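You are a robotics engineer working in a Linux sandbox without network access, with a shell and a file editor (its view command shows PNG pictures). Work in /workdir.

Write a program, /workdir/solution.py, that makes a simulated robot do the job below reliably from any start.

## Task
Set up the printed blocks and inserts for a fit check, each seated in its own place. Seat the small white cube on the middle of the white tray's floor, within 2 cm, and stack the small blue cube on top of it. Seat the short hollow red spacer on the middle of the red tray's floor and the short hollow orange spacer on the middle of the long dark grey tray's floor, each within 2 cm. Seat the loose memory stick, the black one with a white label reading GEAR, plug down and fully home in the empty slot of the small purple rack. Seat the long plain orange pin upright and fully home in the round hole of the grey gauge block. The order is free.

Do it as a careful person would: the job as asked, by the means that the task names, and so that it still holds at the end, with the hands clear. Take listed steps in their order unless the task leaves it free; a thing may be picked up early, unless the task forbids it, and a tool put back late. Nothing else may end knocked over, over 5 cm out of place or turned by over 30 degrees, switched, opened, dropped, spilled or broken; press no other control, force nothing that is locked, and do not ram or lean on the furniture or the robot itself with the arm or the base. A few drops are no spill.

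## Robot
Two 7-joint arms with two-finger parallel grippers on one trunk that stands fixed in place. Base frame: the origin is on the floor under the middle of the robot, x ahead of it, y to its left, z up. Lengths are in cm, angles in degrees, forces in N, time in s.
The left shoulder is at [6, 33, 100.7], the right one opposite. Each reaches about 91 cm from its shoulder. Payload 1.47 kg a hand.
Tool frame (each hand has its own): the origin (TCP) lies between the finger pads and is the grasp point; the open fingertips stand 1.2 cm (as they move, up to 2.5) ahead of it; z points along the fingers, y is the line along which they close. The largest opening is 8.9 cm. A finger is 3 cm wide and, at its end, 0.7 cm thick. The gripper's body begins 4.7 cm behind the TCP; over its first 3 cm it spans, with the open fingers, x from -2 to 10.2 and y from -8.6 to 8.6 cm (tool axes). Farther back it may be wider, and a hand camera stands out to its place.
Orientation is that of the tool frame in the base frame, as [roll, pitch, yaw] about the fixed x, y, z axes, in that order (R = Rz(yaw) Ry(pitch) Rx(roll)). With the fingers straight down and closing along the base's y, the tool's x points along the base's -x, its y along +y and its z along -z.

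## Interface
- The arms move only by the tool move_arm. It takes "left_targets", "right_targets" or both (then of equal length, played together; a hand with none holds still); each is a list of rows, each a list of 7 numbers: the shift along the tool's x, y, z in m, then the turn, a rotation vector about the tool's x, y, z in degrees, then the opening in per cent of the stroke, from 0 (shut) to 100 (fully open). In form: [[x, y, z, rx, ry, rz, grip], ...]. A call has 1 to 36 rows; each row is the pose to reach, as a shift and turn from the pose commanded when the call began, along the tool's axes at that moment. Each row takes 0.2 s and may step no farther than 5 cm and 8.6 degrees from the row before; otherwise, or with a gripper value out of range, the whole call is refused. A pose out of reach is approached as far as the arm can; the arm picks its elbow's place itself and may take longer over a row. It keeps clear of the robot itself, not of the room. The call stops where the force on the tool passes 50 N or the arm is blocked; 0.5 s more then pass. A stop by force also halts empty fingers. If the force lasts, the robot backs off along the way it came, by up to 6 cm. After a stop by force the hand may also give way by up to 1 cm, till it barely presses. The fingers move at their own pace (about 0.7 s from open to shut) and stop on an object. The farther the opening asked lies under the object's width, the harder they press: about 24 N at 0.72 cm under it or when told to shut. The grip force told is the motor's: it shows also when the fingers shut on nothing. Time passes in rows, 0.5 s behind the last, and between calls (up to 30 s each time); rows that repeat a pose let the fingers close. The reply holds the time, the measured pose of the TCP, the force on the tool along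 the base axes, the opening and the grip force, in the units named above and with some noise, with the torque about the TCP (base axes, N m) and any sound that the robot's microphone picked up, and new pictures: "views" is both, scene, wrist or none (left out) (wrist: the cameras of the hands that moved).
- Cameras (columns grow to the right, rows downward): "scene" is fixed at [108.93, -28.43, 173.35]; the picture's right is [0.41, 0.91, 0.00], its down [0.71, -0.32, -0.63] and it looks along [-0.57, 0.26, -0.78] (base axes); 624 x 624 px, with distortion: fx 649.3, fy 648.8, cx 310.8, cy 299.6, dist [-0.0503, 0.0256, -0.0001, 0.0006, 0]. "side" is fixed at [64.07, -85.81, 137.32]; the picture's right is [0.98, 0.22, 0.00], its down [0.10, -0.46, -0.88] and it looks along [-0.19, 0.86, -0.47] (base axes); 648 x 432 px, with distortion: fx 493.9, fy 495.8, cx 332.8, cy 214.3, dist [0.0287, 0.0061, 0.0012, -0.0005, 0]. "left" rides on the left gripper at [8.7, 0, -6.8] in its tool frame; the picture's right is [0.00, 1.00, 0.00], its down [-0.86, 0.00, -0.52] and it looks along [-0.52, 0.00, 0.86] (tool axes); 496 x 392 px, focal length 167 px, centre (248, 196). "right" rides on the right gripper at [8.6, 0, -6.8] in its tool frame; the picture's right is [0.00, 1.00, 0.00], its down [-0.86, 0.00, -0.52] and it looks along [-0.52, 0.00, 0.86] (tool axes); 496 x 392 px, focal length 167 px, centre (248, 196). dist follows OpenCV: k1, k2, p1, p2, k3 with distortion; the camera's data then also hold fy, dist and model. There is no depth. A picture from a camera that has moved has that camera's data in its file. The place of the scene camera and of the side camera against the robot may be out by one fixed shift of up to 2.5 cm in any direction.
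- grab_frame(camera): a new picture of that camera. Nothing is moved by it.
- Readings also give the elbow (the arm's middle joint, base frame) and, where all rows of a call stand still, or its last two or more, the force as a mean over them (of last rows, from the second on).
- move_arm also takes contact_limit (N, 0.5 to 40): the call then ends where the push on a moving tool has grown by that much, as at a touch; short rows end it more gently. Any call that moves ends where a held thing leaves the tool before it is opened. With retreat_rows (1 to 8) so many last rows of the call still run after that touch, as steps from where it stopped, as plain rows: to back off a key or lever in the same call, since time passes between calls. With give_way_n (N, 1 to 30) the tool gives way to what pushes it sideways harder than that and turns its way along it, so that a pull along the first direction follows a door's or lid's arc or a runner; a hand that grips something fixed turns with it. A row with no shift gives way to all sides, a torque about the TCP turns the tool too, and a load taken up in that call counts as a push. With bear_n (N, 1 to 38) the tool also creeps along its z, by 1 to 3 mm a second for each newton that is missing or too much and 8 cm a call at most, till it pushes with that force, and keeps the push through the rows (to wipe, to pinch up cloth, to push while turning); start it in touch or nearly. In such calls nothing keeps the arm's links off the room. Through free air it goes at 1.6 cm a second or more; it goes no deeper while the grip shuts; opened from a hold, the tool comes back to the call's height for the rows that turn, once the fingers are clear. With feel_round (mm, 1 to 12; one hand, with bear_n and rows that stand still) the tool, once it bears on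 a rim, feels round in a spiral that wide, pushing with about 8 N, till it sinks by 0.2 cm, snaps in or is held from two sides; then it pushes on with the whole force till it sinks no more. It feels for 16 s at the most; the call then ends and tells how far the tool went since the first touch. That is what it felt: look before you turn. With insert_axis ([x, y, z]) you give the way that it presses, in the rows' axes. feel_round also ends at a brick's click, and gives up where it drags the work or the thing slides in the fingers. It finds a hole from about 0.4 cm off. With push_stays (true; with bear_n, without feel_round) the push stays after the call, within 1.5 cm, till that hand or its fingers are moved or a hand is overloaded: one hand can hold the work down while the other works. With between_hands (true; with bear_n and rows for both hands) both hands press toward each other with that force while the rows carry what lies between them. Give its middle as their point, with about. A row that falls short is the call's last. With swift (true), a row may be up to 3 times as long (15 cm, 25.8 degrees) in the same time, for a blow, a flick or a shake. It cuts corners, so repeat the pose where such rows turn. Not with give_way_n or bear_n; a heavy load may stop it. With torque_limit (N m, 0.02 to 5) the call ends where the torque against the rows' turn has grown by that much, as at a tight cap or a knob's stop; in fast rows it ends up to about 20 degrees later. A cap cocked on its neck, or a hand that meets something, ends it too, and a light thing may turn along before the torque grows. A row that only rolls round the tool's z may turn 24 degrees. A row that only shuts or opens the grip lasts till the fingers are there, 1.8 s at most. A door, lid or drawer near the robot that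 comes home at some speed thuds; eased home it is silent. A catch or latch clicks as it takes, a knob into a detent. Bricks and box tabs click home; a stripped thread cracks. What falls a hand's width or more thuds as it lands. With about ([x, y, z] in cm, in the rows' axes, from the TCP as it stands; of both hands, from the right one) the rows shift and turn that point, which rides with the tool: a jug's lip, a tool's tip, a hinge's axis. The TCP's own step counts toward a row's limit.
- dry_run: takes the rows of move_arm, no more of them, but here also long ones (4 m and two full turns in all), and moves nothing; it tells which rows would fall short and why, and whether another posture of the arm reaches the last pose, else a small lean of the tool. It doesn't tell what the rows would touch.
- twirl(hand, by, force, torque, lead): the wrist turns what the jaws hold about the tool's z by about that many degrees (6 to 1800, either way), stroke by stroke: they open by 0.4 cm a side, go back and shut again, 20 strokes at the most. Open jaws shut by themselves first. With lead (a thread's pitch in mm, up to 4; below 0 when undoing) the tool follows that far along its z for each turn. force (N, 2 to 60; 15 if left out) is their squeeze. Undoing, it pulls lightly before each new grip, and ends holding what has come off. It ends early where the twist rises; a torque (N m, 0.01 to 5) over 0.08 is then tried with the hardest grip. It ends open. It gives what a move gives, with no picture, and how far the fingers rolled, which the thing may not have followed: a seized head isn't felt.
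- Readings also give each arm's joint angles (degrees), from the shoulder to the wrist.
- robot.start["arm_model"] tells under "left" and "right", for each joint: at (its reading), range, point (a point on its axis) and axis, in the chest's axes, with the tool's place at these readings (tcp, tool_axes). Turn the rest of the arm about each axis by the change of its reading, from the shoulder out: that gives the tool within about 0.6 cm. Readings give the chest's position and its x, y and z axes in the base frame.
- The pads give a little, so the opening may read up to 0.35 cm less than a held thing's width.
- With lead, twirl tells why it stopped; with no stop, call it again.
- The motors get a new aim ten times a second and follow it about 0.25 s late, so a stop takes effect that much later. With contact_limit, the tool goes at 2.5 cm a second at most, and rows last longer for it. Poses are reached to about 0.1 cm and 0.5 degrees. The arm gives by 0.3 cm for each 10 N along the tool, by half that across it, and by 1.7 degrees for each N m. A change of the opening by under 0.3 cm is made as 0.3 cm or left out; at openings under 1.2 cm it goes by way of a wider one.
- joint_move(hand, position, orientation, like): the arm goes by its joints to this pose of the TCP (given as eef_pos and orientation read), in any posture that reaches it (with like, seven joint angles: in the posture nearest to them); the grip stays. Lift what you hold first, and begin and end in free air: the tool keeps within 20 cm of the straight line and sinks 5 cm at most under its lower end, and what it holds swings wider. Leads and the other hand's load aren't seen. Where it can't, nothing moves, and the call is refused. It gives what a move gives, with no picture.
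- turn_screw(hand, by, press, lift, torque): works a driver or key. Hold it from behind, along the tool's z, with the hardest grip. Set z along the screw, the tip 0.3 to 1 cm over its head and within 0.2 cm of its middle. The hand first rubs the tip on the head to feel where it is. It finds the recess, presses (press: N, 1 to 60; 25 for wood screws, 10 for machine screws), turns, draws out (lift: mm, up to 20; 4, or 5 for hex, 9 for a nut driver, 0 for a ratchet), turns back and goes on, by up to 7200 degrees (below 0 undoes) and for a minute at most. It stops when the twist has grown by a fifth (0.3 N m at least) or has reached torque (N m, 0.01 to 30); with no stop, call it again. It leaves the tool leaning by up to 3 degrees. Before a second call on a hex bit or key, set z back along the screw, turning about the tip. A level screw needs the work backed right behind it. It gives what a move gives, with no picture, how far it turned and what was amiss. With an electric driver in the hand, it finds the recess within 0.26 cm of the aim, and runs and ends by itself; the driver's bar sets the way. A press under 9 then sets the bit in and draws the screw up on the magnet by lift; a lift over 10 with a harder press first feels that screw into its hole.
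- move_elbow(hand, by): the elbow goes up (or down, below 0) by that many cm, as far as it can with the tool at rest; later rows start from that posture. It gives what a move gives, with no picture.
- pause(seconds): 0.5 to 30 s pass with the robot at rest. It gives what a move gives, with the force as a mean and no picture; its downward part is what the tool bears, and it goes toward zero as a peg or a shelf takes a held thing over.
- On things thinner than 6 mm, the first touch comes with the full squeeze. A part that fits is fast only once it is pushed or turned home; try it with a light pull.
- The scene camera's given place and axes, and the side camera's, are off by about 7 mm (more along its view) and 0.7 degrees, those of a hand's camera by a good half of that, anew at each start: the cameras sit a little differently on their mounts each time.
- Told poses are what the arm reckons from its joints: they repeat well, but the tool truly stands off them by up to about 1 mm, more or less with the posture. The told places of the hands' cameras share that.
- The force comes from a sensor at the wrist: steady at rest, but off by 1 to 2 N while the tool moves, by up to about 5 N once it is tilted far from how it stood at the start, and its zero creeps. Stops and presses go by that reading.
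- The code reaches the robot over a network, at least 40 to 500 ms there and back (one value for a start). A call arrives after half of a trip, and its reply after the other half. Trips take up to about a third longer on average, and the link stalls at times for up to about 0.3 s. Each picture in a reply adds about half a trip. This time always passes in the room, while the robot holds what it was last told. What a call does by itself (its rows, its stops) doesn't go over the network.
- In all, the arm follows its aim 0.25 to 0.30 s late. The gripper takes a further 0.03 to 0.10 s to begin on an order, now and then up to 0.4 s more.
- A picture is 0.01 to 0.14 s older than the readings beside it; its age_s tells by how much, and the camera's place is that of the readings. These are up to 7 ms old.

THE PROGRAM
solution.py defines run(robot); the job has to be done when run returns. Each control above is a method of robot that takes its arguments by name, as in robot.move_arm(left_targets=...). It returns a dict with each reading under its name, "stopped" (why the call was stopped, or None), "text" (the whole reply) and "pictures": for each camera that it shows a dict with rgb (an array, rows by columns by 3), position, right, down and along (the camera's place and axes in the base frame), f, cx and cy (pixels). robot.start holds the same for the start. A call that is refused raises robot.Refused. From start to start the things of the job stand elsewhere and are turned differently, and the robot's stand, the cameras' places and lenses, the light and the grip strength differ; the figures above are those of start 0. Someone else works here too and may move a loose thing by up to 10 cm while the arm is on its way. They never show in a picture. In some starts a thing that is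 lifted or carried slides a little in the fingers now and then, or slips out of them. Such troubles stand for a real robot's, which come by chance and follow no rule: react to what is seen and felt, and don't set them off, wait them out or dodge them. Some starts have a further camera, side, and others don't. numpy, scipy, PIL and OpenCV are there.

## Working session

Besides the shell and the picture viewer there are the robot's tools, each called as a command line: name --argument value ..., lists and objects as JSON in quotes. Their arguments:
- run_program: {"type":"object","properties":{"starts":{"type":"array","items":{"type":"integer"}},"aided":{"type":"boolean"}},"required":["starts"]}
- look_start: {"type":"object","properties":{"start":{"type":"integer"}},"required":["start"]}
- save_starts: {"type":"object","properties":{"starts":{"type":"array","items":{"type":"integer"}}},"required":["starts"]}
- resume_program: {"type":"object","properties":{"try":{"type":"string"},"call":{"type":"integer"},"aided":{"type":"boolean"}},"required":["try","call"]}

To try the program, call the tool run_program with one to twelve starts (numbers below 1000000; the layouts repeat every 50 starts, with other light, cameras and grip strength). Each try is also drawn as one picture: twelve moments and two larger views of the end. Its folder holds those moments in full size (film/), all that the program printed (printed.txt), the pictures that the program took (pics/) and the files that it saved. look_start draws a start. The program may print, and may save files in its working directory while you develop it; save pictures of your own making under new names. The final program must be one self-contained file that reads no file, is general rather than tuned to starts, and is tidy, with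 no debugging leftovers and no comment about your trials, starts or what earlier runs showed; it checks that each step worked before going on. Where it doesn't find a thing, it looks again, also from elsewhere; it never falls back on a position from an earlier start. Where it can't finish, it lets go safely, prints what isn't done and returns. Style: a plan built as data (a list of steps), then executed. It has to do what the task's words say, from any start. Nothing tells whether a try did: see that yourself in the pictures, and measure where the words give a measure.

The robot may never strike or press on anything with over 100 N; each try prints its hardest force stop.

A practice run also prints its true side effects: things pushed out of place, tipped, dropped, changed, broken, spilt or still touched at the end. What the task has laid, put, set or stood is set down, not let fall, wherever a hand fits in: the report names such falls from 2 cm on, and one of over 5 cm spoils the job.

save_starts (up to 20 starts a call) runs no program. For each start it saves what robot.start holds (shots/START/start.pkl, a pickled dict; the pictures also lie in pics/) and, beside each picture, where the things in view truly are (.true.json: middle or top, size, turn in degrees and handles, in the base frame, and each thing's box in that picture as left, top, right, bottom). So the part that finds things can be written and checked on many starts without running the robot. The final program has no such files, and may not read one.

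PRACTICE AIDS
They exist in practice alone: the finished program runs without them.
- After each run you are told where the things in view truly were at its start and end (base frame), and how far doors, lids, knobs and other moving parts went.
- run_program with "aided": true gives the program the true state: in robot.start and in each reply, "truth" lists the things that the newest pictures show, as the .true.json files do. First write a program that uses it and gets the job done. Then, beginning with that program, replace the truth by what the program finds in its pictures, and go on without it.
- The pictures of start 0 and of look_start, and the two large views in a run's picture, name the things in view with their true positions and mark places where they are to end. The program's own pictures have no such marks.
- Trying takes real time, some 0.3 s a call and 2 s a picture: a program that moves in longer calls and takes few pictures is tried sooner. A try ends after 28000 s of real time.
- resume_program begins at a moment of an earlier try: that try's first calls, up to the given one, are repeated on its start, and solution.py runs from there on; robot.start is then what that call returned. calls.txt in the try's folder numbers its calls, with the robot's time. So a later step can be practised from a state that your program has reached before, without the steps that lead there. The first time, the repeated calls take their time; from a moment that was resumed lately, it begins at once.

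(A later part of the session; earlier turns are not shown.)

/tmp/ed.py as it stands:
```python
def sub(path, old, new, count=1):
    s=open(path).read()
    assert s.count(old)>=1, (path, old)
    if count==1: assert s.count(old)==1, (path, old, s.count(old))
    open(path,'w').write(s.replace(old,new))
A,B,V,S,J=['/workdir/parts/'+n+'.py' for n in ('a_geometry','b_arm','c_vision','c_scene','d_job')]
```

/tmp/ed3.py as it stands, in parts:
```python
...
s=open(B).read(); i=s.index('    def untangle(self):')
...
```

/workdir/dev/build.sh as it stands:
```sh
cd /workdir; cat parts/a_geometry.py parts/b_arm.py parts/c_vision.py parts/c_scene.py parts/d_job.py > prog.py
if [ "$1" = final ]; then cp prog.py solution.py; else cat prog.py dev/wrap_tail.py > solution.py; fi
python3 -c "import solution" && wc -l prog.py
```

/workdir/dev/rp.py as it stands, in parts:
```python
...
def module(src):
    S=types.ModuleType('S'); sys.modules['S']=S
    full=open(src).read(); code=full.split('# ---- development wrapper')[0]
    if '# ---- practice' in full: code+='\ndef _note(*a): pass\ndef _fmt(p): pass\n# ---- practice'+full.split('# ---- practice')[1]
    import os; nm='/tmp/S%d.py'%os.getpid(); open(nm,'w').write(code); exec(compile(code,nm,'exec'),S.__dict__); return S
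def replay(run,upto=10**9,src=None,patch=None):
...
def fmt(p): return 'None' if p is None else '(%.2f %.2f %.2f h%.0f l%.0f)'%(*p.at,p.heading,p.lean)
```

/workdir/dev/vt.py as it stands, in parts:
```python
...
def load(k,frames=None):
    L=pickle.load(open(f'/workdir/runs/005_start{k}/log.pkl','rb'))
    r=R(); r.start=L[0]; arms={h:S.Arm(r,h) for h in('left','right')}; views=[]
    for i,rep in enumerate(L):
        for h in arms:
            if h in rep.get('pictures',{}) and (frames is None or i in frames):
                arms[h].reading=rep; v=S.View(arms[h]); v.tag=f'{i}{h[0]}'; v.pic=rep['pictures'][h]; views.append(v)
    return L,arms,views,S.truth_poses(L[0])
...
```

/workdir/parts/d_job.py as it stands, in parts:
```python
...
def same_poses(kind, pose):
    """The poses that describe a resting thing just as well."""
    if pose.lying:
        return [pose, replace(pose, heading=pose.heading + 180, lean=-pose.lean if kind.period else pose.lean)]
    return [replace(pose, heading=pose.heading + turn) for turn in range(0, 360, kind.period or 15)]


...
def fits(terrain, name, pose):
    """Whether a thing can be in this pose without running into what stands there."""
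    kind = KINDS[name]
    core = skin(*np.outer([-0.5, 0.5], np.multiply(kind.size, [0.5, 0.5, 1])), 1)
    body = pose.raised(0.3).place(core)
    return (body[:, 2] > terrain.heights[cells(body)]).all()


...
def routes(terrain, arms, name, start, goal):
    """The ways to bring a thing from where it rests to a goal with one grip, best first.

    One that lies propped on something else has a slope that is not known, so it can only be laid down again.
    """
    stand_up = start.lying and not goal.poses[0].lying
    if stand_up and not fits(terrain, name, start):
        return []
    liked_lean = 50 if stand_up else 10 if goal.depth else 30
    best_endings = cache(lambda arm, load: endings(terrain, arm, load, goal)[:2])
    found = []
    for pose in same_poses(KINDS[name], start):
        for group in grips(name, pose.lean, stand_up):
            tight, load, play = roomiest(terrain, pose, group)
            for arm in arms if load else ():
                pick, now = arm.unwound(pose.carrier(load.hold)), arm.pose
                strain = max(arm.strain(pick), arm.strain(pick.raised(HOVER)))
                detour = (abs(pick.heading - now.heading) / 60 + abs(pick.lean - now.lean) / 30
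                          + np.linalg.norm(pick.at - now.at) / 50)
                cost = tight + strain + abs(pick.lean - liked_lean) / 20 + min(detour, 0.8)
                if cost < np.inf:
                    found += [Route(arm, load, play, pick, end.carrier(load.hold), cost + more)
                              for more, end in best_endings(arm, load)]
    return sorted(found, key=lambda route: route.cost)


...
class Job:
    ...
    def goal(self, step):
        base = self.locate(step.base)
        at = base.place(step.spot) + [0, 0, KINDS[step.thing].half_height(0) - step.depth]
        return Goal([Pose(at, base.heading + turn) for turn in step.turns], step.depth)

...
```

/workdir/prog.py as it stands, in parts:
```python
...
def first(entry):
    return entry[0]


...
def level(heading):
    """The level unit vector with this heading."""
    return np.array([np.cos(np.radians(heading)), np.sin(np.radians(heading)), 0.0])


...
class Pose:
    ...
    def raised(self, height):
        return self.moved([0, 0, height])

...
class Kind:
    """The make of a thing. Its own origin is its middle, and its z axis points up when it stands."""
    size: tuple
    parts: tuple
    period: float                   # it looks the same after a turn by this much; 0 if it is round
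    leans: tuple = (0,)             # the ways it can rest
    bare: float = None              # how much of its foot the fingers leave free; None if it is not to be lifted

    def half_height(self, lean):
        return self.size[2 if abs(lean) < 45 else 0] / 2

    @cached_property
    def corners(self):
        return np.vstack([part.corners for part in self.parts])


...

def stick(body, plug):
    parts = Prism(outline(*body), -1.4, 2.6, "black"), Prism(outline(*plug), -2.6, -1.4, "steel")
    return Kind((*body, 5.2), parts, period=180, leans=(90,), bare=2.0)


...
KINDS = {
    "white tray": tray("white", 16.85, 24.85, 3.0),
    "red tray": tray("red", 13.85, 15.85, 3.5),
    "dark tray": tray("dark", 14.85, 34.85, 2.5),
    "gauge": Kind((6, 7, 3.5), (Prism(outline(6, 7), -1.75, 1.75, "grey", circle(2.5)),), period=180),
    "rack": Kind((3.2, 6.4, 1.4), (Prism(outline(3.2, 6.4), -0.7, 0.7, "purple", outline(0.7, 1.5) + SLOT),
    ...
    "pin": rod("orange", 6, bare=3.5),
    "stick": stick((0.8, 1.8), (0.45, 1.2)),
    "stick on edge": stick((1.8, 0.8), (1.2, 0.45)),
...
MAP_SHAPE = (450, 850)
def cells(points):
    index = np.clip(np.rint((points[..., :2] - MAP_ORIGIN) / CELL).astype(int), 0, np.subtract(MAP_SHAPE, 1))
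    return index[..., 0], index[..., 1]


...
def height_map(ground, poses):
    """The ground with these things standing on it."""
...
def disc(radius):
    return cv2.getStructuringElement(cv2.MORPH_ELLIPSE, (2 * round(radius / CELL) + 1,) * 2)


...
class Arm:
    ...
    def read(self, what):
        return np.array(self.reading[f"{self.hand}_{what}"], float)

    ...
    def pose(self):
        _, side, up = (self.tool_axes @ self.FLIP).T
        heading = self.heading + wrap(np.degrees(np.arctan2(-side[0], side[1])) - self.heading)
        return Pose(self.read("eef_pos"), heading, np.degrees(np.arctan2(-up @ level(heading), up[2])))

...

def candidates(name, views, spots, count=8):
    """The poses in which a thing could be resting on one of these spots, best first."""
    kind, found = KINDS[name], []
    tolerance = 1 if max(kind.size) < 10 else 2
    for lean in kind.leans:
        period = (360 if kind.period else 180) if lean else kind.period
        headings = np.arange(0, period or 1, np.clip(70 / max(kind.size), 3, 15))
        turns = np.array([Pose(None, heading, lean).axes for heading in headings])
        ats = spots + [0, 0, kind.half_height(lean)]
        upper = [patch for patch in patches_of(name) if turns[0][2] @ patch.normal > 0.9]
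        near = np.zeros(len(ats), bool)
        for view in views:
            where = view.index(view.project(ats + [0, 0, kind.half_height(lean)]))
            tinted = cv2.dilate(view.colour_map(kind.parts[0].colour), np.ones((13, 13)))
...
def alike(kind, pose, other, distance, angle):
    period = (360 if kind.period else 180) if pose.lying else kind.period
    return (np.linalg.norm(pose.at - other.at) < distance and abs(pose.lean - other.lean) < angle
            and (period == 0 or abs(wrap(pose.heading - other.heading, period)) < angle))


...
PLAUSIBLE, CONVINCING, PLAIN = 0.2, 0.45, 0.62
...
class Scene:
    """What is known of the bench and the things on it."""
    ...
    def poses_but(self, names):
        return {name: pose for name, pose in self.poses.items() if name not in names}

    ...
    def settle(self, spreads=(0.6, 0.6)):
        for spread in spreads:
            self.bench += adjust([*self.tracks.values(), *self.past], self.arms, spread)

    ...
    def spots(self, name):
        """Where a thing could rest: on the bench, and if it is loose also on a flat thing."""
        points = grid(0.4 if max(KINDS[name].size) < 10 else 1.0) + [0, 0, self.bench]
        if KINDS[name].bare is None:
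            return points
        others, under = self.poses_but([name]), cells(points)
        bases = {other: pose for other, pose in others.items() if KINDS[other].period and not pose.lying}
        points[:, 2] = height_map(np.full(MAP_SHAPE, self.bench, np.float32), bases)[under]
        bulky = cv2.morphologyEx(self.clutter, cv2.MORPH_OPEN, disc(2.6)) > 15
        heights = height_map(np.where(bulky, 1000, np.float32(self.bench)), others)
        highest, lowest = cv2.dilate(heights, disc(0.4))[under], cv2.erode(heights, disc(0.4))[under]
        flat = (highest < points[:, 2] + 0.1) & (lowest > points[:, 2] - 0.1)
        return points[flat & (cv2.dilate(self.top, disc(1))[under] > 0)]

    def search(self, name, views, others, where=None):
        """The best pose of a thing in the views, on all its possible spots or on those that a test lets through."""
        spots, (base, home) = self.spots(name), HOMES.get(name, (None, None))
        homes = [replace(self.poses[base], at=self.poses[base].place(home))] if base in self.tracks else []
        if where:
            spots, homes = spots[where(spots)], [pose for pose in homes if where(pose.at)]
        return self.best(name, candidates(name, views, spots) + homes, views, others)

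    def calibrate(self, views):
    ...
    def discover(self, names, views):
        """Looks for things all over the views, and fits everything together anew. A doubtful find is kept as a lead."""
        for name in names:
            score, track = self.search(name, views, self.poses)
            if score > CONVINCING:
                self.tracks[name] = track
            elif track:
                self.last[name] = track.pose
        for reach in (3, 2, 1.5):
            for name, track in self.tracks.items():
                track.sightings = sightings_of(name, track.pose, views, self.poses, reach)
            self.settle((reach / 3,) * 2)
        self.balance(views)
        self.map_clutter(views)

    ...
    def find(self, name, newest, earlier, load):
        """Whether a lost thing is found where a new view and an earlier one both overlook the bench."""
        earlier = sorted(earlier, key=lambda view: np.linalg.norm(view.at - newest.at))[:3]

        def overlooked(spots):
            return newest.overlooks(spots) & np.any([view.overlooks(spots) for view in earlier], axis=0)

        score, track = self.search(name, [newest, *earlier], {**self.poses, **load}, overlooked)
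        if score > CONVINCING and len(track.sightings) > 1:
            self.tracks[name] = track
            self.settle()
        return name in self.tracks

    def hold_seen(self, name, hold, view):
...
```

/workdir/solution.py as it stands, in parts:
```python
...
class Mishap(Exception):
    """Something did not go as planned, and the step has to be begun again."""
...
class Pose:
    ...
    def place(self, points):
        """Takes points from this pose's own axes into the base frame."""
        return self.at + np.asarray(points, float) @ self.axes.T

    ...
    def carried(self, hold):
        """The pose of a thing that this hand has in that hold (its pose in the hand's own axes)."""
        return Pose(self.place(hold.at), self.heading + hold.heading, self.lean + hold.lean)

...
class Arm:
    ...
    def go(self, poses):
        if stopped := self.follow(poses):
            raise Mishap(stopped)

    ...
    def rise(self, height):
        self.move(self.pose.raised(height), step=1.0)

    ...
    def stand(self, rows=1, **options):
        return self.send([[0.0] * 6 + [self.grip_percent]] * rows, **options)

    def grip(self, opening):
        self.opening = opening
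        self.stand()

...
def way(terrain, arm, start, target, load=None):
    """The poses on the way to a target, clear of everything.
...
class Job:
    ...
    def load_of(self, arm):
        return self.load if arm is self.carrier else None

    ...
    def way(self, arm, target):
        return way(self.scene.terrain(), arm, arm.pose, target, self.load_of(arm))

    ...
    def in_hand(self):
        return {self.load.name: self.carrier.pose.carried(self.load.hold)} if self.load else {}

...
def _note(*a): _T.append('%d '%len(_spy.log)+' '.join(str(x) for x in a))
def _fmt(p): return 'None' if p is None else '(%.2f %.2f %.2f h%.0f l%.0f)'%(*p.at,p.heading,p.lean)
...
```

```bash
cd /workdir && cut -c1-170 runs/030_start37/trace.txt | head -70
```

```text
13 discover bench 90.09 white tray:0.67 red tray:0.70 dark tray:0.85 gauge:0.73 rack:0.62
20 discover bench 90.07 pin:0.83 stick:0.41 white cube:0.28 blue cube:0.34 red spacer:0.83 orange spacer:0.73
23 discover bench 90.08 stick:0.49 white cube:0.30 blue cube:0.41
26 discover bench 90.07 white cube:0.27 blue cube:0.40
29 discover bench 90.07 white cube:0.27 blue cube:0.42
32 discover bench 90.05 white cube:0.46 blue cube:0.40
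35 discover bench 90.04 blue cube:0.40
38 discover bench 90.03 blue cube:0.40
41 discover bench 90.05 blue cube:0.39
44 discover bench 90.05 blue cube:0.39
47 discover bench 90.05 blue cube:0.38
50 discover bench 90.03 blue cube:0.38
53 discover bench 90.04 blue cube:0.38
56 discover bench 90.04 blue cube:0.38
59 discover bench 90.03 blue cube:0.38
63 discover bench 90.02 blue cube:0.39
66 discover bench 90.03 blue cube:0.38
70 discover bench 90.00 blue cube:0.38
73 discover bench 90.01 blue cube:0.38
77 discover bench 90.01 blue cube:0.38
80 discover bench 90.01 blue cube:0.38
80 route stick none
81 route stick none
82 relay stick (40.40 14.40 90.41 h30 l90)
85 check stick 0.63/0.65 (46.04 -14.11 90.44 h90 l90) n=15
88 lower right -0.31
91 take stick right (46.04 -14.81 93.15 h90 l30) hold (-0.75 0.00 -2.70 h0 l60) play 1.1
96 bring (40.40 14.40 90.41 h30 l90) hand (39.79 14.05 93.13 h30 l30) bench 90.04
97 lower right 0.06
101 check stick 0.65/0.83 (39.37 13.82 90.44 h210 l90) n=1
107 check stick 0.74/0.75 (39.38 13.82 90.43 h210 l90) n=2
110 lower left -0.32
113 take stick left (41.35 14.96 92.99 h-150 l50) hold (-0.49 0.00 -3.39 h0 l40) play 1.1
116 check rack 0.52/0.35 (45.00 -20.03 90.70 h0 l0) n=14
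118 bring (45.00 -18.33 93.00 h180 l0) hand (42.44 -18.33 95.28 h-180 l-40) bench 90.00
120 lower left -0.05
121 lower left None
125 check stick 0.70/0.62 (44.81 -18.40 93.00 h192 l0) n=1
129 lower left None
134 check stick 0.73/0.48 (45.06 -18.49 93.00 h180 l0) n=1
137 check stick 0.53/0.50 (45.05 -18.50 93.00 h177 l0) n=2
137 check rack 0.49/0.49 (45.00 -20.03 90.70 h0 l0) n=15
138 cpu 97
```

```bash
cd /workdir && cat > dev/drop2_tail.py <<'E'


# ---- practice: lets go of a thing on the last part of its way, several times
PLAN=[s for s in PLAN if s.thing in %STEPS%]
_left=[%N%]
_travel=Job.travel
def _dropping(self,arm,target):
    global _rng
    if '_rng' not in globals(): _rng=np.random.default_rng(int(abs(sum(arm.robot.start['left_joint angles']))*10)+%SEED%)
    if not self.load_of(arm) or not _left[0]: return _travel(self,arm,target)
    step=[s for s in PLAN if s.thing==self.load.name][0]
    base=self.scene.poses.get(step.base)
    poses=self.way(arm,target)
    near=[k for k,p in enumerate(poses) if base and np.linalg.norm((p.carried(self.load.hold).at-base.place(step.spot))[:2])<%NEAR%]
    last=bool(near) and np.linalg.norm((poses[-1].carried(self.load.hold).at-base.place(step.spot))[:2])<1.2
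    if not near or (not last and _rng.random()<0.6): return _travel(self,arm,target)
    _left[0]-=1
    arm.go(poses[:1+_rng.choice(near)])
    _note('DROP',self.load.name,_fmt(self.in_hand[self.load.name]),'base',_fmt(base))
    arm.grip(self.load.width+2.5); arm.stand(5); arm.rise(6); arm.grip(0)
    arm.stand(views='both')
    for t in arm.reading.get('truth',[]):
        if 'stick' in t['name'] and 'rack' not in t['name']: _note('TRUE',{k:v for k,v in t.items() if k in ('middle','turn','size','tilt')})
    raise Mishap('test drop')
Job.travel=_dropping
E
cat > dev/build_drop2.sh <<'E'
cd /workdir; bash dev/build.sh >/dev/null
sed -e "s|%STEPS%|$1|; s|%N%|$2|; s|%NEAR%|${3:-5}|; s|%SEED%|${4:-0}|" dev/drop2_tail.py >> solution.py
python3 -c "import solution; print([s.thing for s in solution.PLAN])"
E
bash dev/build_drop2.sh "['stick']" 4 5 0; python3 - <<'E'
import json,glob
f=sorted(glob.glob('/workdir/shots/*/pics/*scene*.true.json'))[0]
t=json.load(open(f)); t=t if isinstance(t,list) else t.get('things',t)
print([x for x in t if 'stick' in str(x)][:2])
E
```

```text
['stick']
[{'name': 'memory stick', 'centre': [49.1, 2.0, 93.9], 'size': [1.8, 0.8, 5.2], 'yaw': -90.0, 'tilt': 90, 'foot_top_z': [93.5, 94.3], 'box': [329, 285, 351, 312]}, {'name': 'memory stick', 'centre': [50.0, -21.7, 93.0], 'size': [1.8, 0.8, 5.2], 'yaw': -90.0, 'tilt': 0, 'foot_top_z': [90.4, 95.6], 'box': [195, 343, 210, 365]}]
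```

```bash
cd /workdir && sed -i "s/if k in ('middle','turn','size','tilt')/if k in ('centre','yaw','tilt')/" dev/drop2_tail.py && bash dev/build_drop2.sh "['stick']" 4 5 0
```

```text
['stick']
```

run_program --starts '[130,131,132,133,137]' --aided true

```text
start 130: the program ran to its end; ended at 1116 s after 379 calls; force stops 0; side effects: none; picture: runs/031_start130/film.png
truly, at the start (base frame, cm): printed test cube middle [37.5, 11.3, 91.0], turned 107.0 degrees; finished parts tray top [68.0, 1.5, 90.3], turned -90.0 degrees; printed test cube middle [46.6, -1.5, 91.0], turned -157.0 degrees; printed spacer middle [48.9, -36.4, 91.0], turned 170.0 degrees; scrap tray top [44.7, -23.4, 90.3], turned -18.0 degrees; printed spacer middle [45.5, 5.2, 91.0], turned -114.0 degrees; small prints tray top [58.3, 38.0, 90.3], turned -23.0 degrees; memory stick middle [49.1, 12.0, 93.9], turned -90.0 degrees; left rack slot top [50.0, -8.3, 90.4], turned -90.0 degrees; printed test pin middle [36.6, 36.6, 93.0], turned 12.0 degrees; gauge bore top [50.0, 13.0, 90.5], turned -90.0 degrees; bore gauge middle [50.0, 13.0, 91.7], turned -90.0 degrees; memory stick middle [50.0, -11.7, 93.0], turned -90.0 degrees; scrap tray middle [44.7, -23.4, 91.7], turned -18.0 degrees; small prints tray middle [58.3, 38.0, 91.2], turned -23.0 degrees; stick rack middle [50.0, -10.0, 90.7], turned -90.0 degrees
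truly, at the end (base frame, cm): printed test cube middle [37.5, 11.3, 91.0], turned 107.0 degrees; finished parts tray top [68.0, 1.5, 90.3], turned -90.0 degrees; printed test cube middle [46.6, -1.5, 91.0], turned -157.0 degrees; printed spacer middle [48.9, -36.4, 91.0], turned 170.0 degrees; scrap tray top [44.7, -23.4, 90.3], turned -18.0 degrees; printed spacer middle [45.5, 5.2, 91.0], turned -114.0 degrees; small prints tray top [58.3, 38.0, 90.3], turned -23.0 degrees; memory stick middle [50.1, -9.0, 93.0], turned 90.0 degrees; left rack slot top [50.0, -8.3, 90.4], turned -90.0 degrees; printed test pin middle [36.6, 36.6, 93.0], turned 12.0 degrees; gauge bore top [50.0, 13.0, 90.5], turned -90.0 degrees; scrap tray middle [44.7, -23.4, 91.7], turned -18.0 degrees; small prints tray middle [58.3, 38.0, 91.2], turned -23.0 degrees
truly, parts that move: printer print button slides from 0 (shut) to 2 (open) mm: -0 at the start, -0 to -0 on the way, -0 at the end; printer heat button slides from 0 (shut) to 2 (open) mm: -0 at the start, -0 to -0 on the way, -0 at the end; printer stop button slides from 0 (shut) to 2 (open) mm: -0 at the start, -0 to -0 on the way, -0 at the end; printer purge button slides from 0 (shut) to 2 (open) mm: -0 at the start, -0 to -0 on the way, -0 at the end; printer bed out button slides from 0 (shut) to 2 (open) mm: -0 at the start, -0 to -0 on the way, -0 at the end; dryer start button slides from 0 (shut) to 2 (open) mm: -0 at the start, -0 to -0 on the way, -0 at the end; printer home button slides from 0 (shut) to 2 (open) mm: -0 at the start, -0 to -0 on the way, -0 at the end; printer unload button slides from 0 (shut) to 2 (open) mm: -0 at the start, -0 to -0 on the way, -0 at the end
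stick: test drop
stick: the stick is nowhere to be seen
stick: the stick lay on its narrow side
stick: the stick lay on its narrow side
stick: the stick is nowhere to be seen
stick: the stick is nowhere to be seen
Not done: stick.

start 131: the program ran to its end; ended at 149 s after 64 calls; force stops 0; side effects: none; picture: runs/031_start131/film.png
truly, at the start (base frame, cm): printed test cube middle [42.5, -3.4, 91.0], turned 117.0 degrees; finished parts tray top [73.7, 0.2, 90.3], turned -86.0 degrees; printed test cube middle [48.2, -9.1, 91.0], turned 151.0 degrees; printed spacer middle [51.4, -39.5, 91.0], turned 172.0 degrees; scrap tray top [76.9, -26.8, 90.3], turned 86.0 degrees; printed spacer middle [41.3, 2.4, 91.0], turned -180.0 degrees; small prints tray top [58.8, 37.4, 90.3], turned -129.0 degrees; memory stick middle [54.1, 7.0, 93.9], turned -90.0 degrees; left rack slot top [55.0, -13.3, 90.4], turned -90.0 degrees; printed test pin middle [61.6, 4.9, 93.0], turned 154.0 degrees; gauge bore top [55.0, 8.0, 90.5], turned -90.0 degrees; bore gauge middle [55.0, 8.0, 91.7], turned -90.0 degrees; memory stick middle [55.0, -16.7, 93.0], turned -90.0 degrees; stick rack middle [55.0, -15.0, 90.7], turned -90.0 degrees; small prints tray middle [58.8, 37.4, 91.2], turned -129.0 degrees
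truly, at the end (base frame, cm): printed test cube middle [42.5, -3.4, 91.0], turned 117.0 degrees; finished parts tray top [73.7, 0.2, 90.3], turned -86.0 degrees; printed test cube middle [48.2, -9.1, 91.0], turned 151.0 degrees; printed spacer middle [51.4, -39.5, 91.0], turned 172.0 degrees; scrap tray top [76.9, -26.8, 90.3], turned 86.0 degrees; printed spacer middle [41.3, 2.4, 91.0], turned -180.0 degrees; small prints tray top [58.8, 37.4, 90.3], turned -129.0 degrees; memory stick middle [55.0, -13.3, 93.0], turned 90.0 degrees; left rack slot top [55.0, -13.3, 90.4], turned -90.0 degrees; printed test pin middle [61.6, 4.9, 93.0], turned 154.0 degrees; gauge bore top [55.0, 8.0, 90.5], turned -90.0 degrees
truly, parts that move: printer print button slides from 0 (shut) to 2 (open) mm: -0 at the start, -0 to -0 on the way, -0 at the end; printer home button slides from 0 (shut) to 2 (open) mm: -0 at the start, -0 to -0 on the way, -0 at the end; printer stop button slides from 0 (shut) to 2 (open) mm: -0 at the start, -0 to -0 on the way, -0 at the end
stick: test drop
Everything is seated.

start 132: the program ran to its end; ended at 672 s after 283 calls; force stops 0; side effects: none; picture: runs/031_start132/film.png
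truly, at the start (base frame, cm): printed test cube middle [37.8, 4.8, 91.0], turned -80.0 degrees; finished parts tray top [66.2, -5.7, 90.3], turned -179.0 degrees; printed test cube middle [50.6, -21.2, 91.0], turned -74.0 degrees; printed spacer middle [50.1, -36.7, 91.0], turned -36.0 degrees; scrap tray top [69.8, -24.8, 90.3], turned -177.0 degrees; printed spacer middle [44.4, -8.5, 91.0], turned -59.0 degrees; small prints tray top [55.6, 33.4, 90.3], turned 92.0 degrees; memory stick middle [49.1, 7.0, 93.9], turned -90.0 degrees; left rack slot top [50.0, -13.3, 90.4], turned -90.0 degrees; printed test pin middle [49.8, -5.6, 93.0], turned 12.0 degrees; gauge bore top [50.0, 8.0, 90.5], turned -90.0 degrees; bore gauge middle [50.0, 8.0, 91.7], turned -90.0 degrees; memory stick middle [50.0, -16.7, 93.0], turned -90.0 degrees; stick rack middle [50.0, -15.0, 90.7], turned -90.0 degrees; small prints tray middle [55.6, 33.4, 91.2], turned 92.0 degrees; finished parts tray middle [66.2, -5.7, 91.5], turned -179.0 degrees
truly, at the end (base frame, cm): printed test cube middle [37.8, 4.8, 91.0], turned -80.0 degrees; finished parts tray top [66.2, -5.7, 90.3], turned -179.0 degrees; printed test cube middle [50.6, -21.2, 91.0], turned -74.0 degrees; printed spacer middle [50.1, -36.7, 91.0], turned -36.0 degrees; scrap tray top [69.8, -24.8, 90.3], turned -177.0 degrees; printed spacer middle [44.4, -8.5, 91.0], turned -59.0 degrees; small prints tray top [55.6, 33.4, 90.3], turned 92.0 degrees; memory stick middle [53.2, -15.8, 90.4], turned 175.0 degrees; left rack slot top [50.0, -13.3, 90.4], turned -90.0 degrees; printed test pin middle [49.8, -5.6, 93.0], turned 12.0 degrees; gauge bore top [50.0, 8.0, 90.5], turned -90.0 degrees
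truly, parts that move: printer print button slides from 0 (shut) to 2 (open) mm: -0 at the start, -0 to -0 on the way, -0 at the end; printer heat button slides from 0 (shut) to 2 (open) mm: -0 at the start, -0 to -0 on the way, -0 at the end; printer home button slides from 0 (shut) to 2 (open) mm: -0 at the start, -0 to -0 on the way, -0 at the end; printer purge button slides from 0 (shut) to 2 (open) mm: -0 at the start, -0 to -0 on the way, -0 at the end; printer bed out button slides from 0 (shut) to 2 (open) mm: -0 at the start, -0 to -0 on the way, -0 at the end; dryer start button slides from 0 (shut) to 2 (open) mm: -0 at the start, -0 to -0 on the way, -0 at the end; printer unload button slides from 0 (shut) to 2 (open) mm: -0 at the start, -0 to -0 on the way, -0 at the end; printer power switch turns from -12 (shut) to 12 (open) degrees: 12 at the start, 12 to 12 on the way, 12 at the end
stick: test drop
stick: no grip on the stick suits
stick: the rack is nowhere to be seen
stick: the rack is nowhere to be seen
Not done: stick.

start 133: the program ran to its end; ended at 1214 s after 468 calls; force stops 0; side effects: none; picture: runs/031_start133/film.png
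truly, at the start (base frame, cm): printed test cube middle [37.2, 15.5, 91.0], turned 158.0 degrees; finished parts tray top [65.6, -4.0, 90.3], turned -74.0 degrees; printed test cube middle [44.3, -0.9, 91.0], turned -3.0 degrees; printed spacer middle [51.5, -43.0, 91.0], turned 2.0 degrees; scrap tray top [67.2, -27.9, 90.3], turned 174.0 degrees; printed spacer middle [39.8, -5.8, 91.0], turned -136.0 degrees; small prints tray top [49.9, 34.9, 90.3], turned -28.0 degrees; memory stick middle [49.1, 7.0, 93.9], turned -90.0 degrees; left rack slot top [50.0, -13.3, 90.4], turned -90.0 degrees; printed test pin middle [42.6, 9.8, 93.0], turned -60.0 degrees; gauge bore top [50.0, 8.0, 90.5], turned -90.0 degrees; bore gauge middle [50.0, 8.0, 91.7], turned -90.0 degrees; memory stick middle [50.0, -16.7, 93.0], turned -90.0 degrees; stick rack middle [50.0, -15.0, 90.7], turned -90.0 degrees; small prints tray middle [49.9, 34.9, 91.2], turned -28.0 degrees; finished parts tray middle [65.6, -4.0, 91.5], turned -74.0 degrees
truly, at the end (base frame, cm): printed test cube middle [37.2, 15.5, 91.0], turned 158.0 degrees; finished parts tray top [65.6, -4.0, 90.3], turned -74.0 degrees; printed test cube middle [44.3, -0.9, 91.0], turned -3.0 degrees; printed spacer middle [51.5, -43.0, 91.0], turned 2.0 degrees; scrap tray top [67.2, -27.9, 90.3], turned 174.0 degrees; printed spacer middle [39.8, -5.8, 91.0], turned -136.0 degrees; small prints tray top [49.9, 34.9, 90.3], turned -28.0 degrees; memory stick middle [50.0, -13.5, 93.0], turned -89.0 degrees; left rack slot top [49.9, -13.4, 90.4], turned -90.0 degrees; printed test pin middle [42.6, 9.8, 93.0], turned -60.0 degrees; gauge bore top [50.0, 8.0, 90.5], turned -90.0 degrees; small prints tray middle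 [49.9, 34.9, 91.2], turned -28.0 degrees
truly, parts that move: printer print button slides from 0 (shut) to 2 (open) mm: -0 at the start, -0 to -0 on the way, -0 at the end; printer heat button slides from 0 (shut) to 2 (open) mm: -0 at the start, -0 to -0 on the way, -0 at the end; printer power switch turns from -12 (shut) to 12 (open) degrees: 12 at the start, 12 to 12 on the way, 12 at the end; dryer start button slides from 0 (shut) to 2 (open) mm: -0 at the start, -0 to -0 on the way, -0 at the end; printer home button slides from 0 (shut) to 2 (open) mm: -0 at the start, -0 to -0 on the way, -0 at the end; printer bed out button slides from 0 (shut) to 2 (open) mm: -0 at the start, -0 to -0 on the way, -0 at the end; printer unload button slides from 0 (shut) to 2 (open) mm: -0 at the start, -0 to -0 on the way, -0 at the end; printer load button slides from 0 (shut) to 2 (open) mm: -0 at the start, -0 to -0 on the way, -0 at the end
stick: test drop
stick: the stick is nowhere to be seen
stick: no grip on the stick suits where it is now
stick: no grip on the stick suits where it is now
stick: test drop
stick: test drop
stick: test drop
Everything is seated.

start 137: the program ran to its end; ended at 105 s after 53 calls; force stops 0; side effects: none; picture: runs/031_start137/film.png
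truly, at the start (base frame, cm): printed test cube middle [38.8, -2.9, 91.0], turned 159.0 degrees; finished parts tray top [63.0, -8.5, 90.3], turned -90.0 degrees; printed test cube middle [51.8, -20.6, 91.0], turned -35.0 degrees; printed spacer middle [46.0, -50.4, 91.0], turned 73.0 degrees; scrap tray top [64.4, -31.0, 90.3], turned -28.0 degrees; printed spacer middle [35.3, -31.1, 91.0], turned 18.0 degrees; small prints tray top [46.8, 28.7, 90.3], turned -31.0 degrees; memory stick middle [44.1, 2.0, 93.9], turned -90.0 degrees; left rack slot top [45.0, -18.3, 90.4], turned -90.0 degrees; printed test pin middle [33.9, -2.7, 93.0], turned 111.0 degrees; gauge bore top [45.0, 3.0, 90.5], turned -90.0 degrees; memory stick middle [45.0, -21.7, 93.0], turned -90.0 degrees; stick rack middle [45.0, -20.0, 90.7], turned -90.0 degrees; bore gauge middle [45.0, 3.0, 91.7], turned -90.0 degrees; scrap tray middle [64.4, -31.0, 91.7], turned -28.0 degrees; printed cylinder middle [65.0, -48.0, 96.8], turned -50.0 degrees
truly, at the end (base frame, cm): printed test cube middle [38.8, -2.9, 91.0], turned 159.0 degrees; finished parts tray top [63.0, -8.5, 90.3], turned -90.0 degrees; printed test cube middle [51.8, -20.6, 91.0], turned -35.0 degrees; printed spacer middle [46.0, -50.4, 91.0], turned 73.0 degrees; scrap tray top [64.4, -31.0, 90.3], turned -28.0 degrees; printed spacer middle [35.3, -31.1, 91.0], turned 18.0 degrees; small prints tray top [46.8, 28.7, 90.3], turned -31.0 degrees; memory stick middle [44.9, -18.3, 93.0], turned -91.0 degrees; left rack slot top [45.0, -18.3, 90.4], turned -90.0 degrees; printed test pin middle [33.9, -2.7, 93.0], turned 111.0 degrees; gauge bore top [45.0, 3.0, 90.5], turned -90.0 degrees; small prints tray middle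 [46.8, 28.7, 91.2], turned -31.0 degrees; memory stick middle [45.0, -21.7, 93.0], turned -90.0 degrees
truly, parts that move: printer print button slides from 0 (shut) to 2 (open) mm: -0 at the start, -0 to -0 on the way, -0 at the end; printer heat button slides from 0 (shut) to 2 (open) mm: -0 at the start, -0 to -0 on the way, -0 at the end; printer purge button slides from 0 (shut) to 2 (open) mm: -0 at the start, -0 to -0 on the way, -0 at the end
stick: test drop
Everything is seated.
```

```bash
cd /workdir && for s in 130 131 132 133 137; do echo == $s; grep -n "DROP\|TRUE" runs/031_start$s/trace.txt | cut -c1-150; done; echo; grep -A22 -m1 DROP runs/031_start132/trace.txt | cut -c1-140; echo; grep -A14 -m1 DROP runs/031_start130/trace.txt | cut -c1-140
```

```text
== 130
7:43 DROP stick (50.03 -8.44 99.51 h180 l-0) base (49.96 -10.07 90.69 h-0 l0)
8:48 TRUE {'centre': [50.1, -9.0, 93.0], 'yaw': 90.0, 'tilt': 21}
9:48 TRUE {'centre': [50.0, -11.7, 93.0], 'yaw': -90.0, 'tilt': 0}
== 131
7:41 DROP stick (55.01 -13.30 99.46 h180 l-0) base (55.06 -15.03 90.63 h0 l0)
8:46 TRUE {'centre': [55.0, -13.3, 93.0], 'yaw': 90.0, 'tilt': 0}
9:46 TRUE {'centre': [55.0, -16.7, 93.0], 'yaw': -90.0, 'tilt': 0}
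== 132
6:40 DROP stick (47.80 -12.05 98.14 h168 l40) base (50.01 -15.06 90.75 h-0 l0)
7:45 TRUE {'centre': [53.2, -15.8, 90.4], 'yaw': 175.0, 'tilt': 90}
8:45 TRUE {'centre': [49.4, -16.9, 93.0], 'yaw': -89.0, 'tilt': 15}
== 133
7:43 DROP stick (49.95 -13.24 99.53 h180 l0) base (50.00 -15.01 90.76 h-0 l0)
8:48 TRUE {'centre': [52.7, -13.3, 91.4], 'yaw': 89.0, 'tilt': 113}
9:48 TRUE {'centre': [50.0, -16.7, 93.0], 'yaw': -90.0, 'tilt': 0}
93:262 DROP stick (48.30 -13.20 98.43 h-179 l35) base (50.01 -15.01 90.72 h0 l0)
94:267 TRUE {'centre': [56.9, -14.2, 90.4], 'yaw': 106.0, 'tilt': 90}
95:267 TRUE {'centre': [50.0, -16.7, 93.0], 'yaw': -89.0, 'tilt': 0}
117:323 DROP stick (49.70 -10.81 95.60 h169 l34) base (50.01 -15.01 90.70 h0 l0)
118:328 TRUE {'centre': [57.7, -16.3, 90.4], 'yaw': 19.0, 'tilt': 90}
119:328 TRUE {'centre': [50.0, -16.7, 93.0], 'yaw': -89.0, 'tilt': 0}
135:374 DROP stick (49.44 -13.39 99.60 h-180 l11) base (50.01 -15.01 90.70 h0 l0)
136:379 TRUE {'centre': [45.1, -13.7, 90.4], 'yaw': -87.0, 'tilt': 90}
137:379 TRUE {'centre': [50.0, -16.7, 93.0], 'yaw': -89.0, 'tilt': 0}
== 137
6:32 DROP stick (44.89 -18.36 99.75 h0 l-0) base (44.99 -20.06 90.74 h0 l0)
7:37 TRUE {'centre': [44.9, -18.3, 93.0], 'yaw': -91.0, 'tilt': 0}
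8:37 TRUE {'centre': [45.0, -21.7, 93.0], 'yaw': -90.0, 'tilt': 0}

40 DROP stick (47.80 -12.05 98.14 h168 l40) base (50.01 -15.06 90.75 h-0 l0)
45 TRUE {'centre': [53.2, -15.8, 90.4], 'yaw': 175.0, 'tilt': 90}
45 TRUE {'centre': [49.4, -16.9, 93.0], 'yaw': -89.0, 'tilt': 15}
45 MISHAP bring test drop
52 check rack 0.33/0.34 (50.01 -15.05 90.75 h-0 l0) n=7
58 find stick 0.68 (53.19 -15.78 90.44 h265 l90) n=2
58 route stick none
60 route stick none
60 relay stick None
60 blocker stick None
60 MISHAP perform no grip on the stick suits
63 check stick 0.67/0.67 (53.18 -15.79 90.45 h266 l90) n=3
63 check rack 0.25/0.31 (50.01 -15.05 90.75 h-0 l0) n=8
76 discover bench 90.03 white tray:0.85 red tray:0.80 dark tray:0.76 gauge:0.68 rack:0.30
83 discover bench 90.05 rack:0.31 pin:0.73 stick:0.57 white cube:0.64 blue cube:0.53 red spacer:0.74 orange spacer:0.65
86 discover bench 90.05 rack:0.29
89 discover bench 90.05 rack:0.29
92 discover bench 90.04 rack:0.29
95 discover bench 90.05 rack:0.31
98 discover bench 90.05 rack:0.31
101 discover bench 90.04 rack:0.32
104 discover bench 90.05 rack:0.32
108 discover bench 90.05 rack:0.32

43 DROP stick (50.03 -8.44 99.51 h180 l-0) base (49.96 -10.07 90.69 h-0 l0)
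48 TRUE {'centre': [50.1, -9.0, 93.0], 'yaw': 90.0, 'tilt': 21}
48 TRUE {'centre': [50.0, -11.7, 93.0], 'yaw': -90.0, 'tilt': 0}
48 MISHAP bring test drop
56 check rack 0.64/0.64 (49.97 -10.07 90.68 h-0 l0) n=7
62 find stick 0.21 None n=0
62 find stick on edge 0.25 None n=0
65 find stick 0.23 None n=0
65 find stick on edge 0.22 None n=0
68 find stick 0.22 None n=0
68 find stick on edge 0.26 None n=0
71 find stick 0.25 None n=0
71 find stick on edge 0.43 None n=0
74 find stick 0.22 None n=0
74 find stick on edge 0.22 None n=0
```

```bash
cd /workdir && for r in runs/0*_start*; do n=$(basename $r); if ! grep -q "practice:" $r/solution.py 2>/dev/null; then echo "$n $(grep -c '' $r/calls.txt) $(grep -h 'left the tool\|no longer in' $r/printed.txt | cut -d: -f1 | tr '\n' ',')"; fi; done | awk '$2>120' > /tmp/sl.txt; wc -l /tmp/sl.txt; cut -d' ' -f3- /tmp/sl.txt | tr ',' '\n' | sort | uniq -c; grep stick /tmp/sl.txt; grep -v "check\|lower" runs/031_start133/trace.txt | sed -n 5,50p | cut -c1-130 | grep -v discover
```

```text
79 /tmp/sl.txt
     79 
      1 blue cube
      5 orange spacer
      2 pin
      4 red spacer
      3 stick
      5 white cube
007_start2 199 orange spacer,stick,
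023_start153 220 stick,
028_start37 391 orange spacer,stick,
43 DROP stick (49.95 -13.24 99.53 h180 l0) base (50.00 -15.01 90.76 h-0 l0)
48 TRUE {'centre': [52.7, -13.3, 91.4], 'yaw': 89.0, 'tilt': 113}
48 TRUE {'centre': [50.0, -16.7, 93.0], 'yaw': -90.0, 'tilt': 0}
48 MISHAP bring test drop
62 find stick 0.39 None n=0
62 find stick on edge 0.23 None n=0
65 find stick 0.43 None n=0
65 find stick on edge 0.33 None n=0
68 find stick 0.41 None n=0
68 find stick on edge 0.29 None n=0
71 find stick 0.38 None n=0
71 find stick on edge 0.24 None n=0
74 find stick 0.40 None n=0
74 find stick on edge 0.24 None n=0
77 find stick 0.44 None n=0
77 find stick on edge 0.28 None n=0
82 find stick 0.34 None n=0
82 find stick on edge 0.33 None n=0
85 find stick 0.25 None n=0
85 find stick on edge 0.28 None n=0
89 find stick 0.31 None n=0
89 find stick on edge 0.28 None n=0
92 find stick 0.30 None n=0
92 find stick on edge 0.32 None n=0
96 find stick 0.34 None n=0
96 find stick on edge 0.31 None n=0
99 find stick 0.27 None n=0
99 find stick on edge 0.34 None n=0
99 MISHAP perform the stick is nowhere to be seen
172 find stick 0.41/0.47 (53.77 -13.38 90.43 h7 l90) n=2
172 route stick none
```

```bash
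cd /workdir && python3 - <<'E'
exec(open('/tmp/ed.py').read())
sub(A,'''    leans: tuple = (0,)             # the ways it can rest
''','''    leans: tuple = (0,)             # the ways it can rest
    slopes: tuple = ()              # and lie after a fall, with one end propped on something
''')
sub(A,'''        return self.size[2 if abs(lean) < 45 else 0] / 2
''','''        return np.abs(level(lean)[:2]) @ [self.size[2], self.size[0]] / 2
''')
sub(A,'''def stick(body, plug):''','''def stick(body, plug, slopes=()):''')
sub(A,'''period=180, leans=(90,), bare=2.0)''','''period=180, leans=(90,), slopes=slopes, bare=2.0)''')
sub(A,'''stick((0.8, 1.8), (0.45, 1.2)),''','''stick((0.8, 1.8), (0.45, 1.2), slopes=(68, 112)),''')
sub(V,'''def candidates(name, views, spots, count=8):
    """The poses in which a thing could be resting on one of these spots, best first."""''','''def candidates(name, views, spots, leans, count=8):
    """The poses in which a thing could be resting on one of these spots at one of these leans, best first."""''')
sub(V,'''    for lean in kind.leans:
        period = (360''','''    for lean in leans:
        period = (360''')
sub(S,'''    def search(self, name, views, others, where=None):''','''    def search(self, name, views, others, where=None, leans=None):''')
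sub(S,'''candidates(name, views, spots) + homes, views, others)
''','''candidates(name, views, spots, leans or KINDS[name].leans) + homes, views, others)

    def convincing(self, score, track):
        """Whether a find is to be believed. That of a base takes less where it has been seen before."""
        familiar = track and KINDS[track.name].bare is None and any(
            old.name == track.name and alike(KINDS[old.name], old.pose, track.pose, 0.5, 10) for old in self.past)
        return score > (PLAUSIBLE if familiar else CONVINCING)
''')
sub(S,'''            if score > CONVINCING:
                self.tracks[name] = track
            elif track:''','''            if self.convincing(score, track):
                self.tracks[name] = track
            elif track:''')
sub(S,'''        score, track = self.search(name, [newest, *earlier], {**self.poses, **load}, overlooked)
        if score > CONVINCING and len(track.sightings) > 1:
            self.tracks[name] = track
            self.settle()
        return name in self.tracks
''','''        for leans in filter(None, (KINDS[name].leans, KINDS[name].slopes)):
            score, track = self.search(name, [newest, *earlier], {**self.poses, **load}, overlooked, leans)
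            if self.convincing(score, track) and len(track.sightings) > 1:
                self.tracks[name] = track
                self.settle()
                return True
        return False
''')
sub(J,'''    One that lies propped on something else has a slope that is not known, so it can only be laid down again.
    """
    stand_up = start.lying and not goal.poses[0].lying
    if stand_up and not fits(terrain, name, start):
        return []
''','''    One that lies propped on something else is gripped as if it lay flat, and can only be laid down again.
    """
    kind, stand_up = KINDS[name], start.lying and not goal.poses[0].lying
    if stand_up and (start.lean in kind.slopes or not fits(terrain, name, start)):
        return []
    if start.lean in kind.slopes:
        start = replace(start, lean=90).raised(kind.half_height(90) - kind.half_height(start.lean))
''')
sub(J,'''    for pose in same_poses(KINDS[name], start):
        for group''','''    for pose in same_poses(kind, start):
        for group''')
E
grep -n "half_height\|candidates(" parts/*.py | cut -c1-170; grep -n "Kind(" parts/*.py | cut -c1-150; grep -n "test drop" -m1 runs/031_start133/trace.txt
```

```text
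parts/a_geometry.py:141:    def half_height(self, lean):
parts/c_scene.py:93:        return self.best(name, candidates(name, views, spots, leans or KINDS[name].leans) + homes, views, others)
parts/c_vision.py:347:def candidates(name, views, spots, leans, count=8):
parts/c_vision.py:355:        ats = spots + [0, 0, kind.half_height(lean)]
parts/c_vision.py:359:            where = view.index(view.project(ats + [0, 0, kind.half_height(lean)]))
parts/d_job.py:72:        up = (SKIM if pose.lying else kind.bare) + FINGER_HALF_WIDTH * sin - kind.half_height(resting)
parts/d_job.py:131:        start = replace(start, lean=90).raised(kind.half_height(90) - kind.half_height(start.lean))
parts/d_job.py:347:        return Goal([Pose(spot + [0, 0, kind.half_height(kind.leans[0])], heading, kind.leans[0])
parts/d_job.py:357:                rest = Pose(spot + [0, 0, kind.half_height(lean)], heading, lean)
parts/d_job.py:559:                height = self.scene.bench + KINDS[name].half_height(lean)
parts/d_job.py:593:        at = base.place(step.spot) + [0, 0, KINDS[step.thing].half_height(0) - step.depth]
parts/a_geometry.py:150:    return Kind((2, 2, 2), (Prism(outline(2, 2), -1, 1, colour),), period=90, bare=0.3)
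parts/a_geometry.py:155:    return Kind((2.4, 2.4, height), (part,), period=0, leans=(0, 90), bare=bare)
parts/a_geometry.py:160:    return Kind((*body, 5.2), parts, period=180, leans=(90,), slopes=slopes, bare=2.0)
parts/a_geometry.py:166:    return Kind((width, length, height), (part,), period=180)
parts/a_geometry.py:175:    "gauge": Kind((6, 7, 3.5), (Prism(outline(6, 7), -1.75, 1.75, "grey", circle(2.5)),), period=180),
parts/a_geometry.py:176:    "rack": Kind((3.2, 6.4, 1.4), (Prism(outline(3.2, 6.4), -0.7, 0.7, "purple", outline(0.7, 1.5) + SLOT),
10:48 MISHAP bring test drop
```

```bash
cd /workdir && bash dev/build.sh && cat > /tmp/t.py <<'E'
import sys; sys.path.insert(0,'dev')
from rp import *
tail='# ---- development wrapper\n# ---- practice'+open('runs/031_start133/solution.py').read().split('# ---- practice')[1]
open('/tmp/new.py','w').write(open('prog.py').read()+tail)
for run,upto in (('runs/031_start133',70),('runs/031_start132',86),('runs/031_start130',99)):
    def patch(S):
        b=S.Scene.search
        def s2(self,name,views,others,where=None,leans=None):
            r=b(self,name,views,others,where,leans)
            if leans or (name=='rack' and S.fake.i>60): print('  ',S.fake.i,name,leans,'%.2f'%r[0],fmt(r[1] and r[1].pose))
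            return r
        S.Scene.search=s2
    print(run); S,job,log=replay(run,upto,'/tmp/new.py',patch); print({n:fmt(p) for n,p in job.scene.poses.items() if n in('rack','stick')})
E
python3 /tmp/t.py 2>&1 | cut -c1-120
```

```text
1773 prog.py
runs/031_start133
stick: test drop
   62 stick (90,) 0.39 (53.76 -13.33 90.46 h1 l90)
   62 stick (68, 112) 0.69 (52.62 -13.21 91.40 h180 l112)
diverged at 62 dry_run move_arm
{'rack': '(50.00 -15.00 90.75 h-0 l0)', 'stick': '(52.62 -13.22 91.40 h180 l112)'}
runs/031_start132
stick: test drop
   58 stick (90,) 0.68 (53.18 -15.78 90.45 h266 l90)
stick: no grip on the stick suits
   63 rack None 0.31 (49.98 -14.35 90.75 h-0 l0)
   76 rack None 0.47 (50.02 -15.13 90.75 h2 l0)
   76 rack None 0.00 None
   76 rack None 0.33 (50.05 -16.49 90.75 h1 l0)
   76 rack None 0.36 (50.09 -15.03 90.75 h1 l0)
   76 rack None 0.25 (49.98 -15.12 90.75 h179 l0)
   76 rack None 0.27 (50.04 -15.11 90.75 h180 l0)
   76 rack None 0.30 (49.99 -15.09 90.76 h-1 l0)
diverged at 83 dry_run move_arm
{'rack': '(50.00 -15.07 90.75 h-0 l0)', 'stick': '(53.21 -15.84 90.45 h266 l90)'}
runs/031_start130
stick: test drop
   62 stick (90,) 0.21 (49.97 -8.82 92.98 h6 l0)
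   62 stick (68, 112) 0.21 (50.37 -8.83 92.73 h87 l68)
   62 stick on edge (90,) 0.25 (64.10 -11.09 90.88 h359 l90)
   65 stick (90,) 0.23 (50.44 -8.01 91.78 h92 l90)
   65 stick (68, 112) 0.28 (34.00 -10.39 91.33 h-1 l68)
   65 stick on edge (90,) 0.22 (50.88 -10.08 92.28 h295 l90)
   68 stick (90,) 0.22 (48.96 -11.40 91.78 h270 l90)
   68 stick (68, 112) 0.20 (50.35 -8.84 92.73 h87 l68)
   68 stick on edge (90,) 0.26 (50.92 -10.10 92.28 h297 l90)
   71 stick (90,) 0.25 (61.32 10.62 90.73 h270 l90)
   71 stick (68, 112) 0.33 (61.25 10.69 91.68 h268 l112)
   71 stick on edge (90,) 0.43 (60.57 8.20 93.88 h268 l90)
   74 stick (90,) 0.22 (50.49 -8.38 91.78 h91 l90)
   74 stick (68, 112) 0.23 (33.98 -10.39 91.33 h-2 l68)
   74 stick on edge (90,) 0.22 (51.26 -10.03 92.28 h288 l90)
   77 stick (90,) 0.21 (49.24 -8.45 91.78 h90 l90)
   77 stick (68, 112) 0.19 (50.82 -10.00 92.73 h279 l112)
   77 stick on edge (90,) 0.24 (59.18 7.23 90.88 h264 l90)
   80 stick (90,) 0.25 (33.75 12.24 90.38 h0 l90)
   80 stick (68, 112) 0.23 (58.76 4.04 91.33 h87 l68)
   80 stick on edge (90,) 0.28 (60.59 8.65 93.88 h268 l90)
   83 stick (90,) 0.25 (41.87 37.73 92.88 h155 l90)
   83 stick (68, 112) 0.21 (73.08 25.16 91.33 h219 l112)
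   83 stick on edge (90,) 0.30 (69.15 25.80 93.38 h336 l90)
   86 stick (90,) 0.25 (41.49 -55.69 90.38 h7 l90)
   86 stick (68, 112) 0.21 (36.32 -19.48 91.33 h70 l112)
   86 stick on edge (90,) 0.18 (34.88 -43.31 90.88 h90 l90)
   89 stick (90,) 0.20 (72.85 -48.57 90.38 h-6 l90)
   89 stick (68, 112) 0.24 (72.54 -48.33 91.33 h1 l68)
   89 stick on edge (90,) 0.19 (71.25 -47.15 90.88 h256 l90)
   94 stick (90,) 0.25 (45.24 49.70 92.88 h65 l90)
   94 stick (68, 112) 0.28 (44.99 49.63 93.83 h64 l68)
   94 stick on edge (90,) 0.31 (45.97 50.08 93.38 h157 l90)
   97 stick (90,) 0.27 (77.50 24.42 90.38 h181 l90)
   97 stick (68, 112) 0.32 (77.63 24.41 91.33 h181 l68)
   97 stick on edge (90,) 0.37 (46.59 50.59 93.38 h158 l90)
stick: the stick is nowhere to be seen
   100 rack None 0.50 (50.02 -10.08 90.68 h-0 l0)
{'rack': '(49.98 -10.06 90.67 h-0 l0)'}
```

```bash
cd /workdir && python3 - <<'E'
exec(open('/tmp/ed.py').read())
sub(S,'''        """Where a thing could rest: on the bench, and if it is loose also on a flat thing."""''','''        """Where a thing could rest: on the bench, and if it is loose also in a tray or on a flat thing."""''')
sub(S,'''        others, under = self.poses_but([name]), cells(points)
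        bases = {other: pose for other, pose in others.items() if KINDS[other].period and not pose.lying}
        points[:, 2] = height_map(np.full(MAP_SHAPE, self.bench, np.float32), bases)[under]
        bulky = cv2.morphologyEx(self.clutter, cv2.MORPH_OPEN, disc(2.6)) > 15
        heights = height_map(np.where(bulky, 1000, np.float32(self.bench)), others)
''','''        others, under, bench = self.poses_but([name]), cells(points), np.full(MAP_SHAPE, self.bench, np.float32)
        bases = {other: pose for other, pose in others.items() if KINDS[other].period and not pose.lying}
        trays = {other: pose for other, pose in others.items() if KINDS[other].parts[0].floor is not None}
        points[:, 2] = height_map(bench, bases)[under]
        rims = height_map(bench, trays) > self.bench + 1
        bulky = cv2.morphologyEx(self.clutter, cv2.MORPH_OPEN, disc(2.6)) > 15
        heights = height_map(np.where(rims | bulky, 1000, bench), others)
''')
E
bash dev/build_drop2.sh "['stick']" 3 5 1
```

```text
['stick']
```

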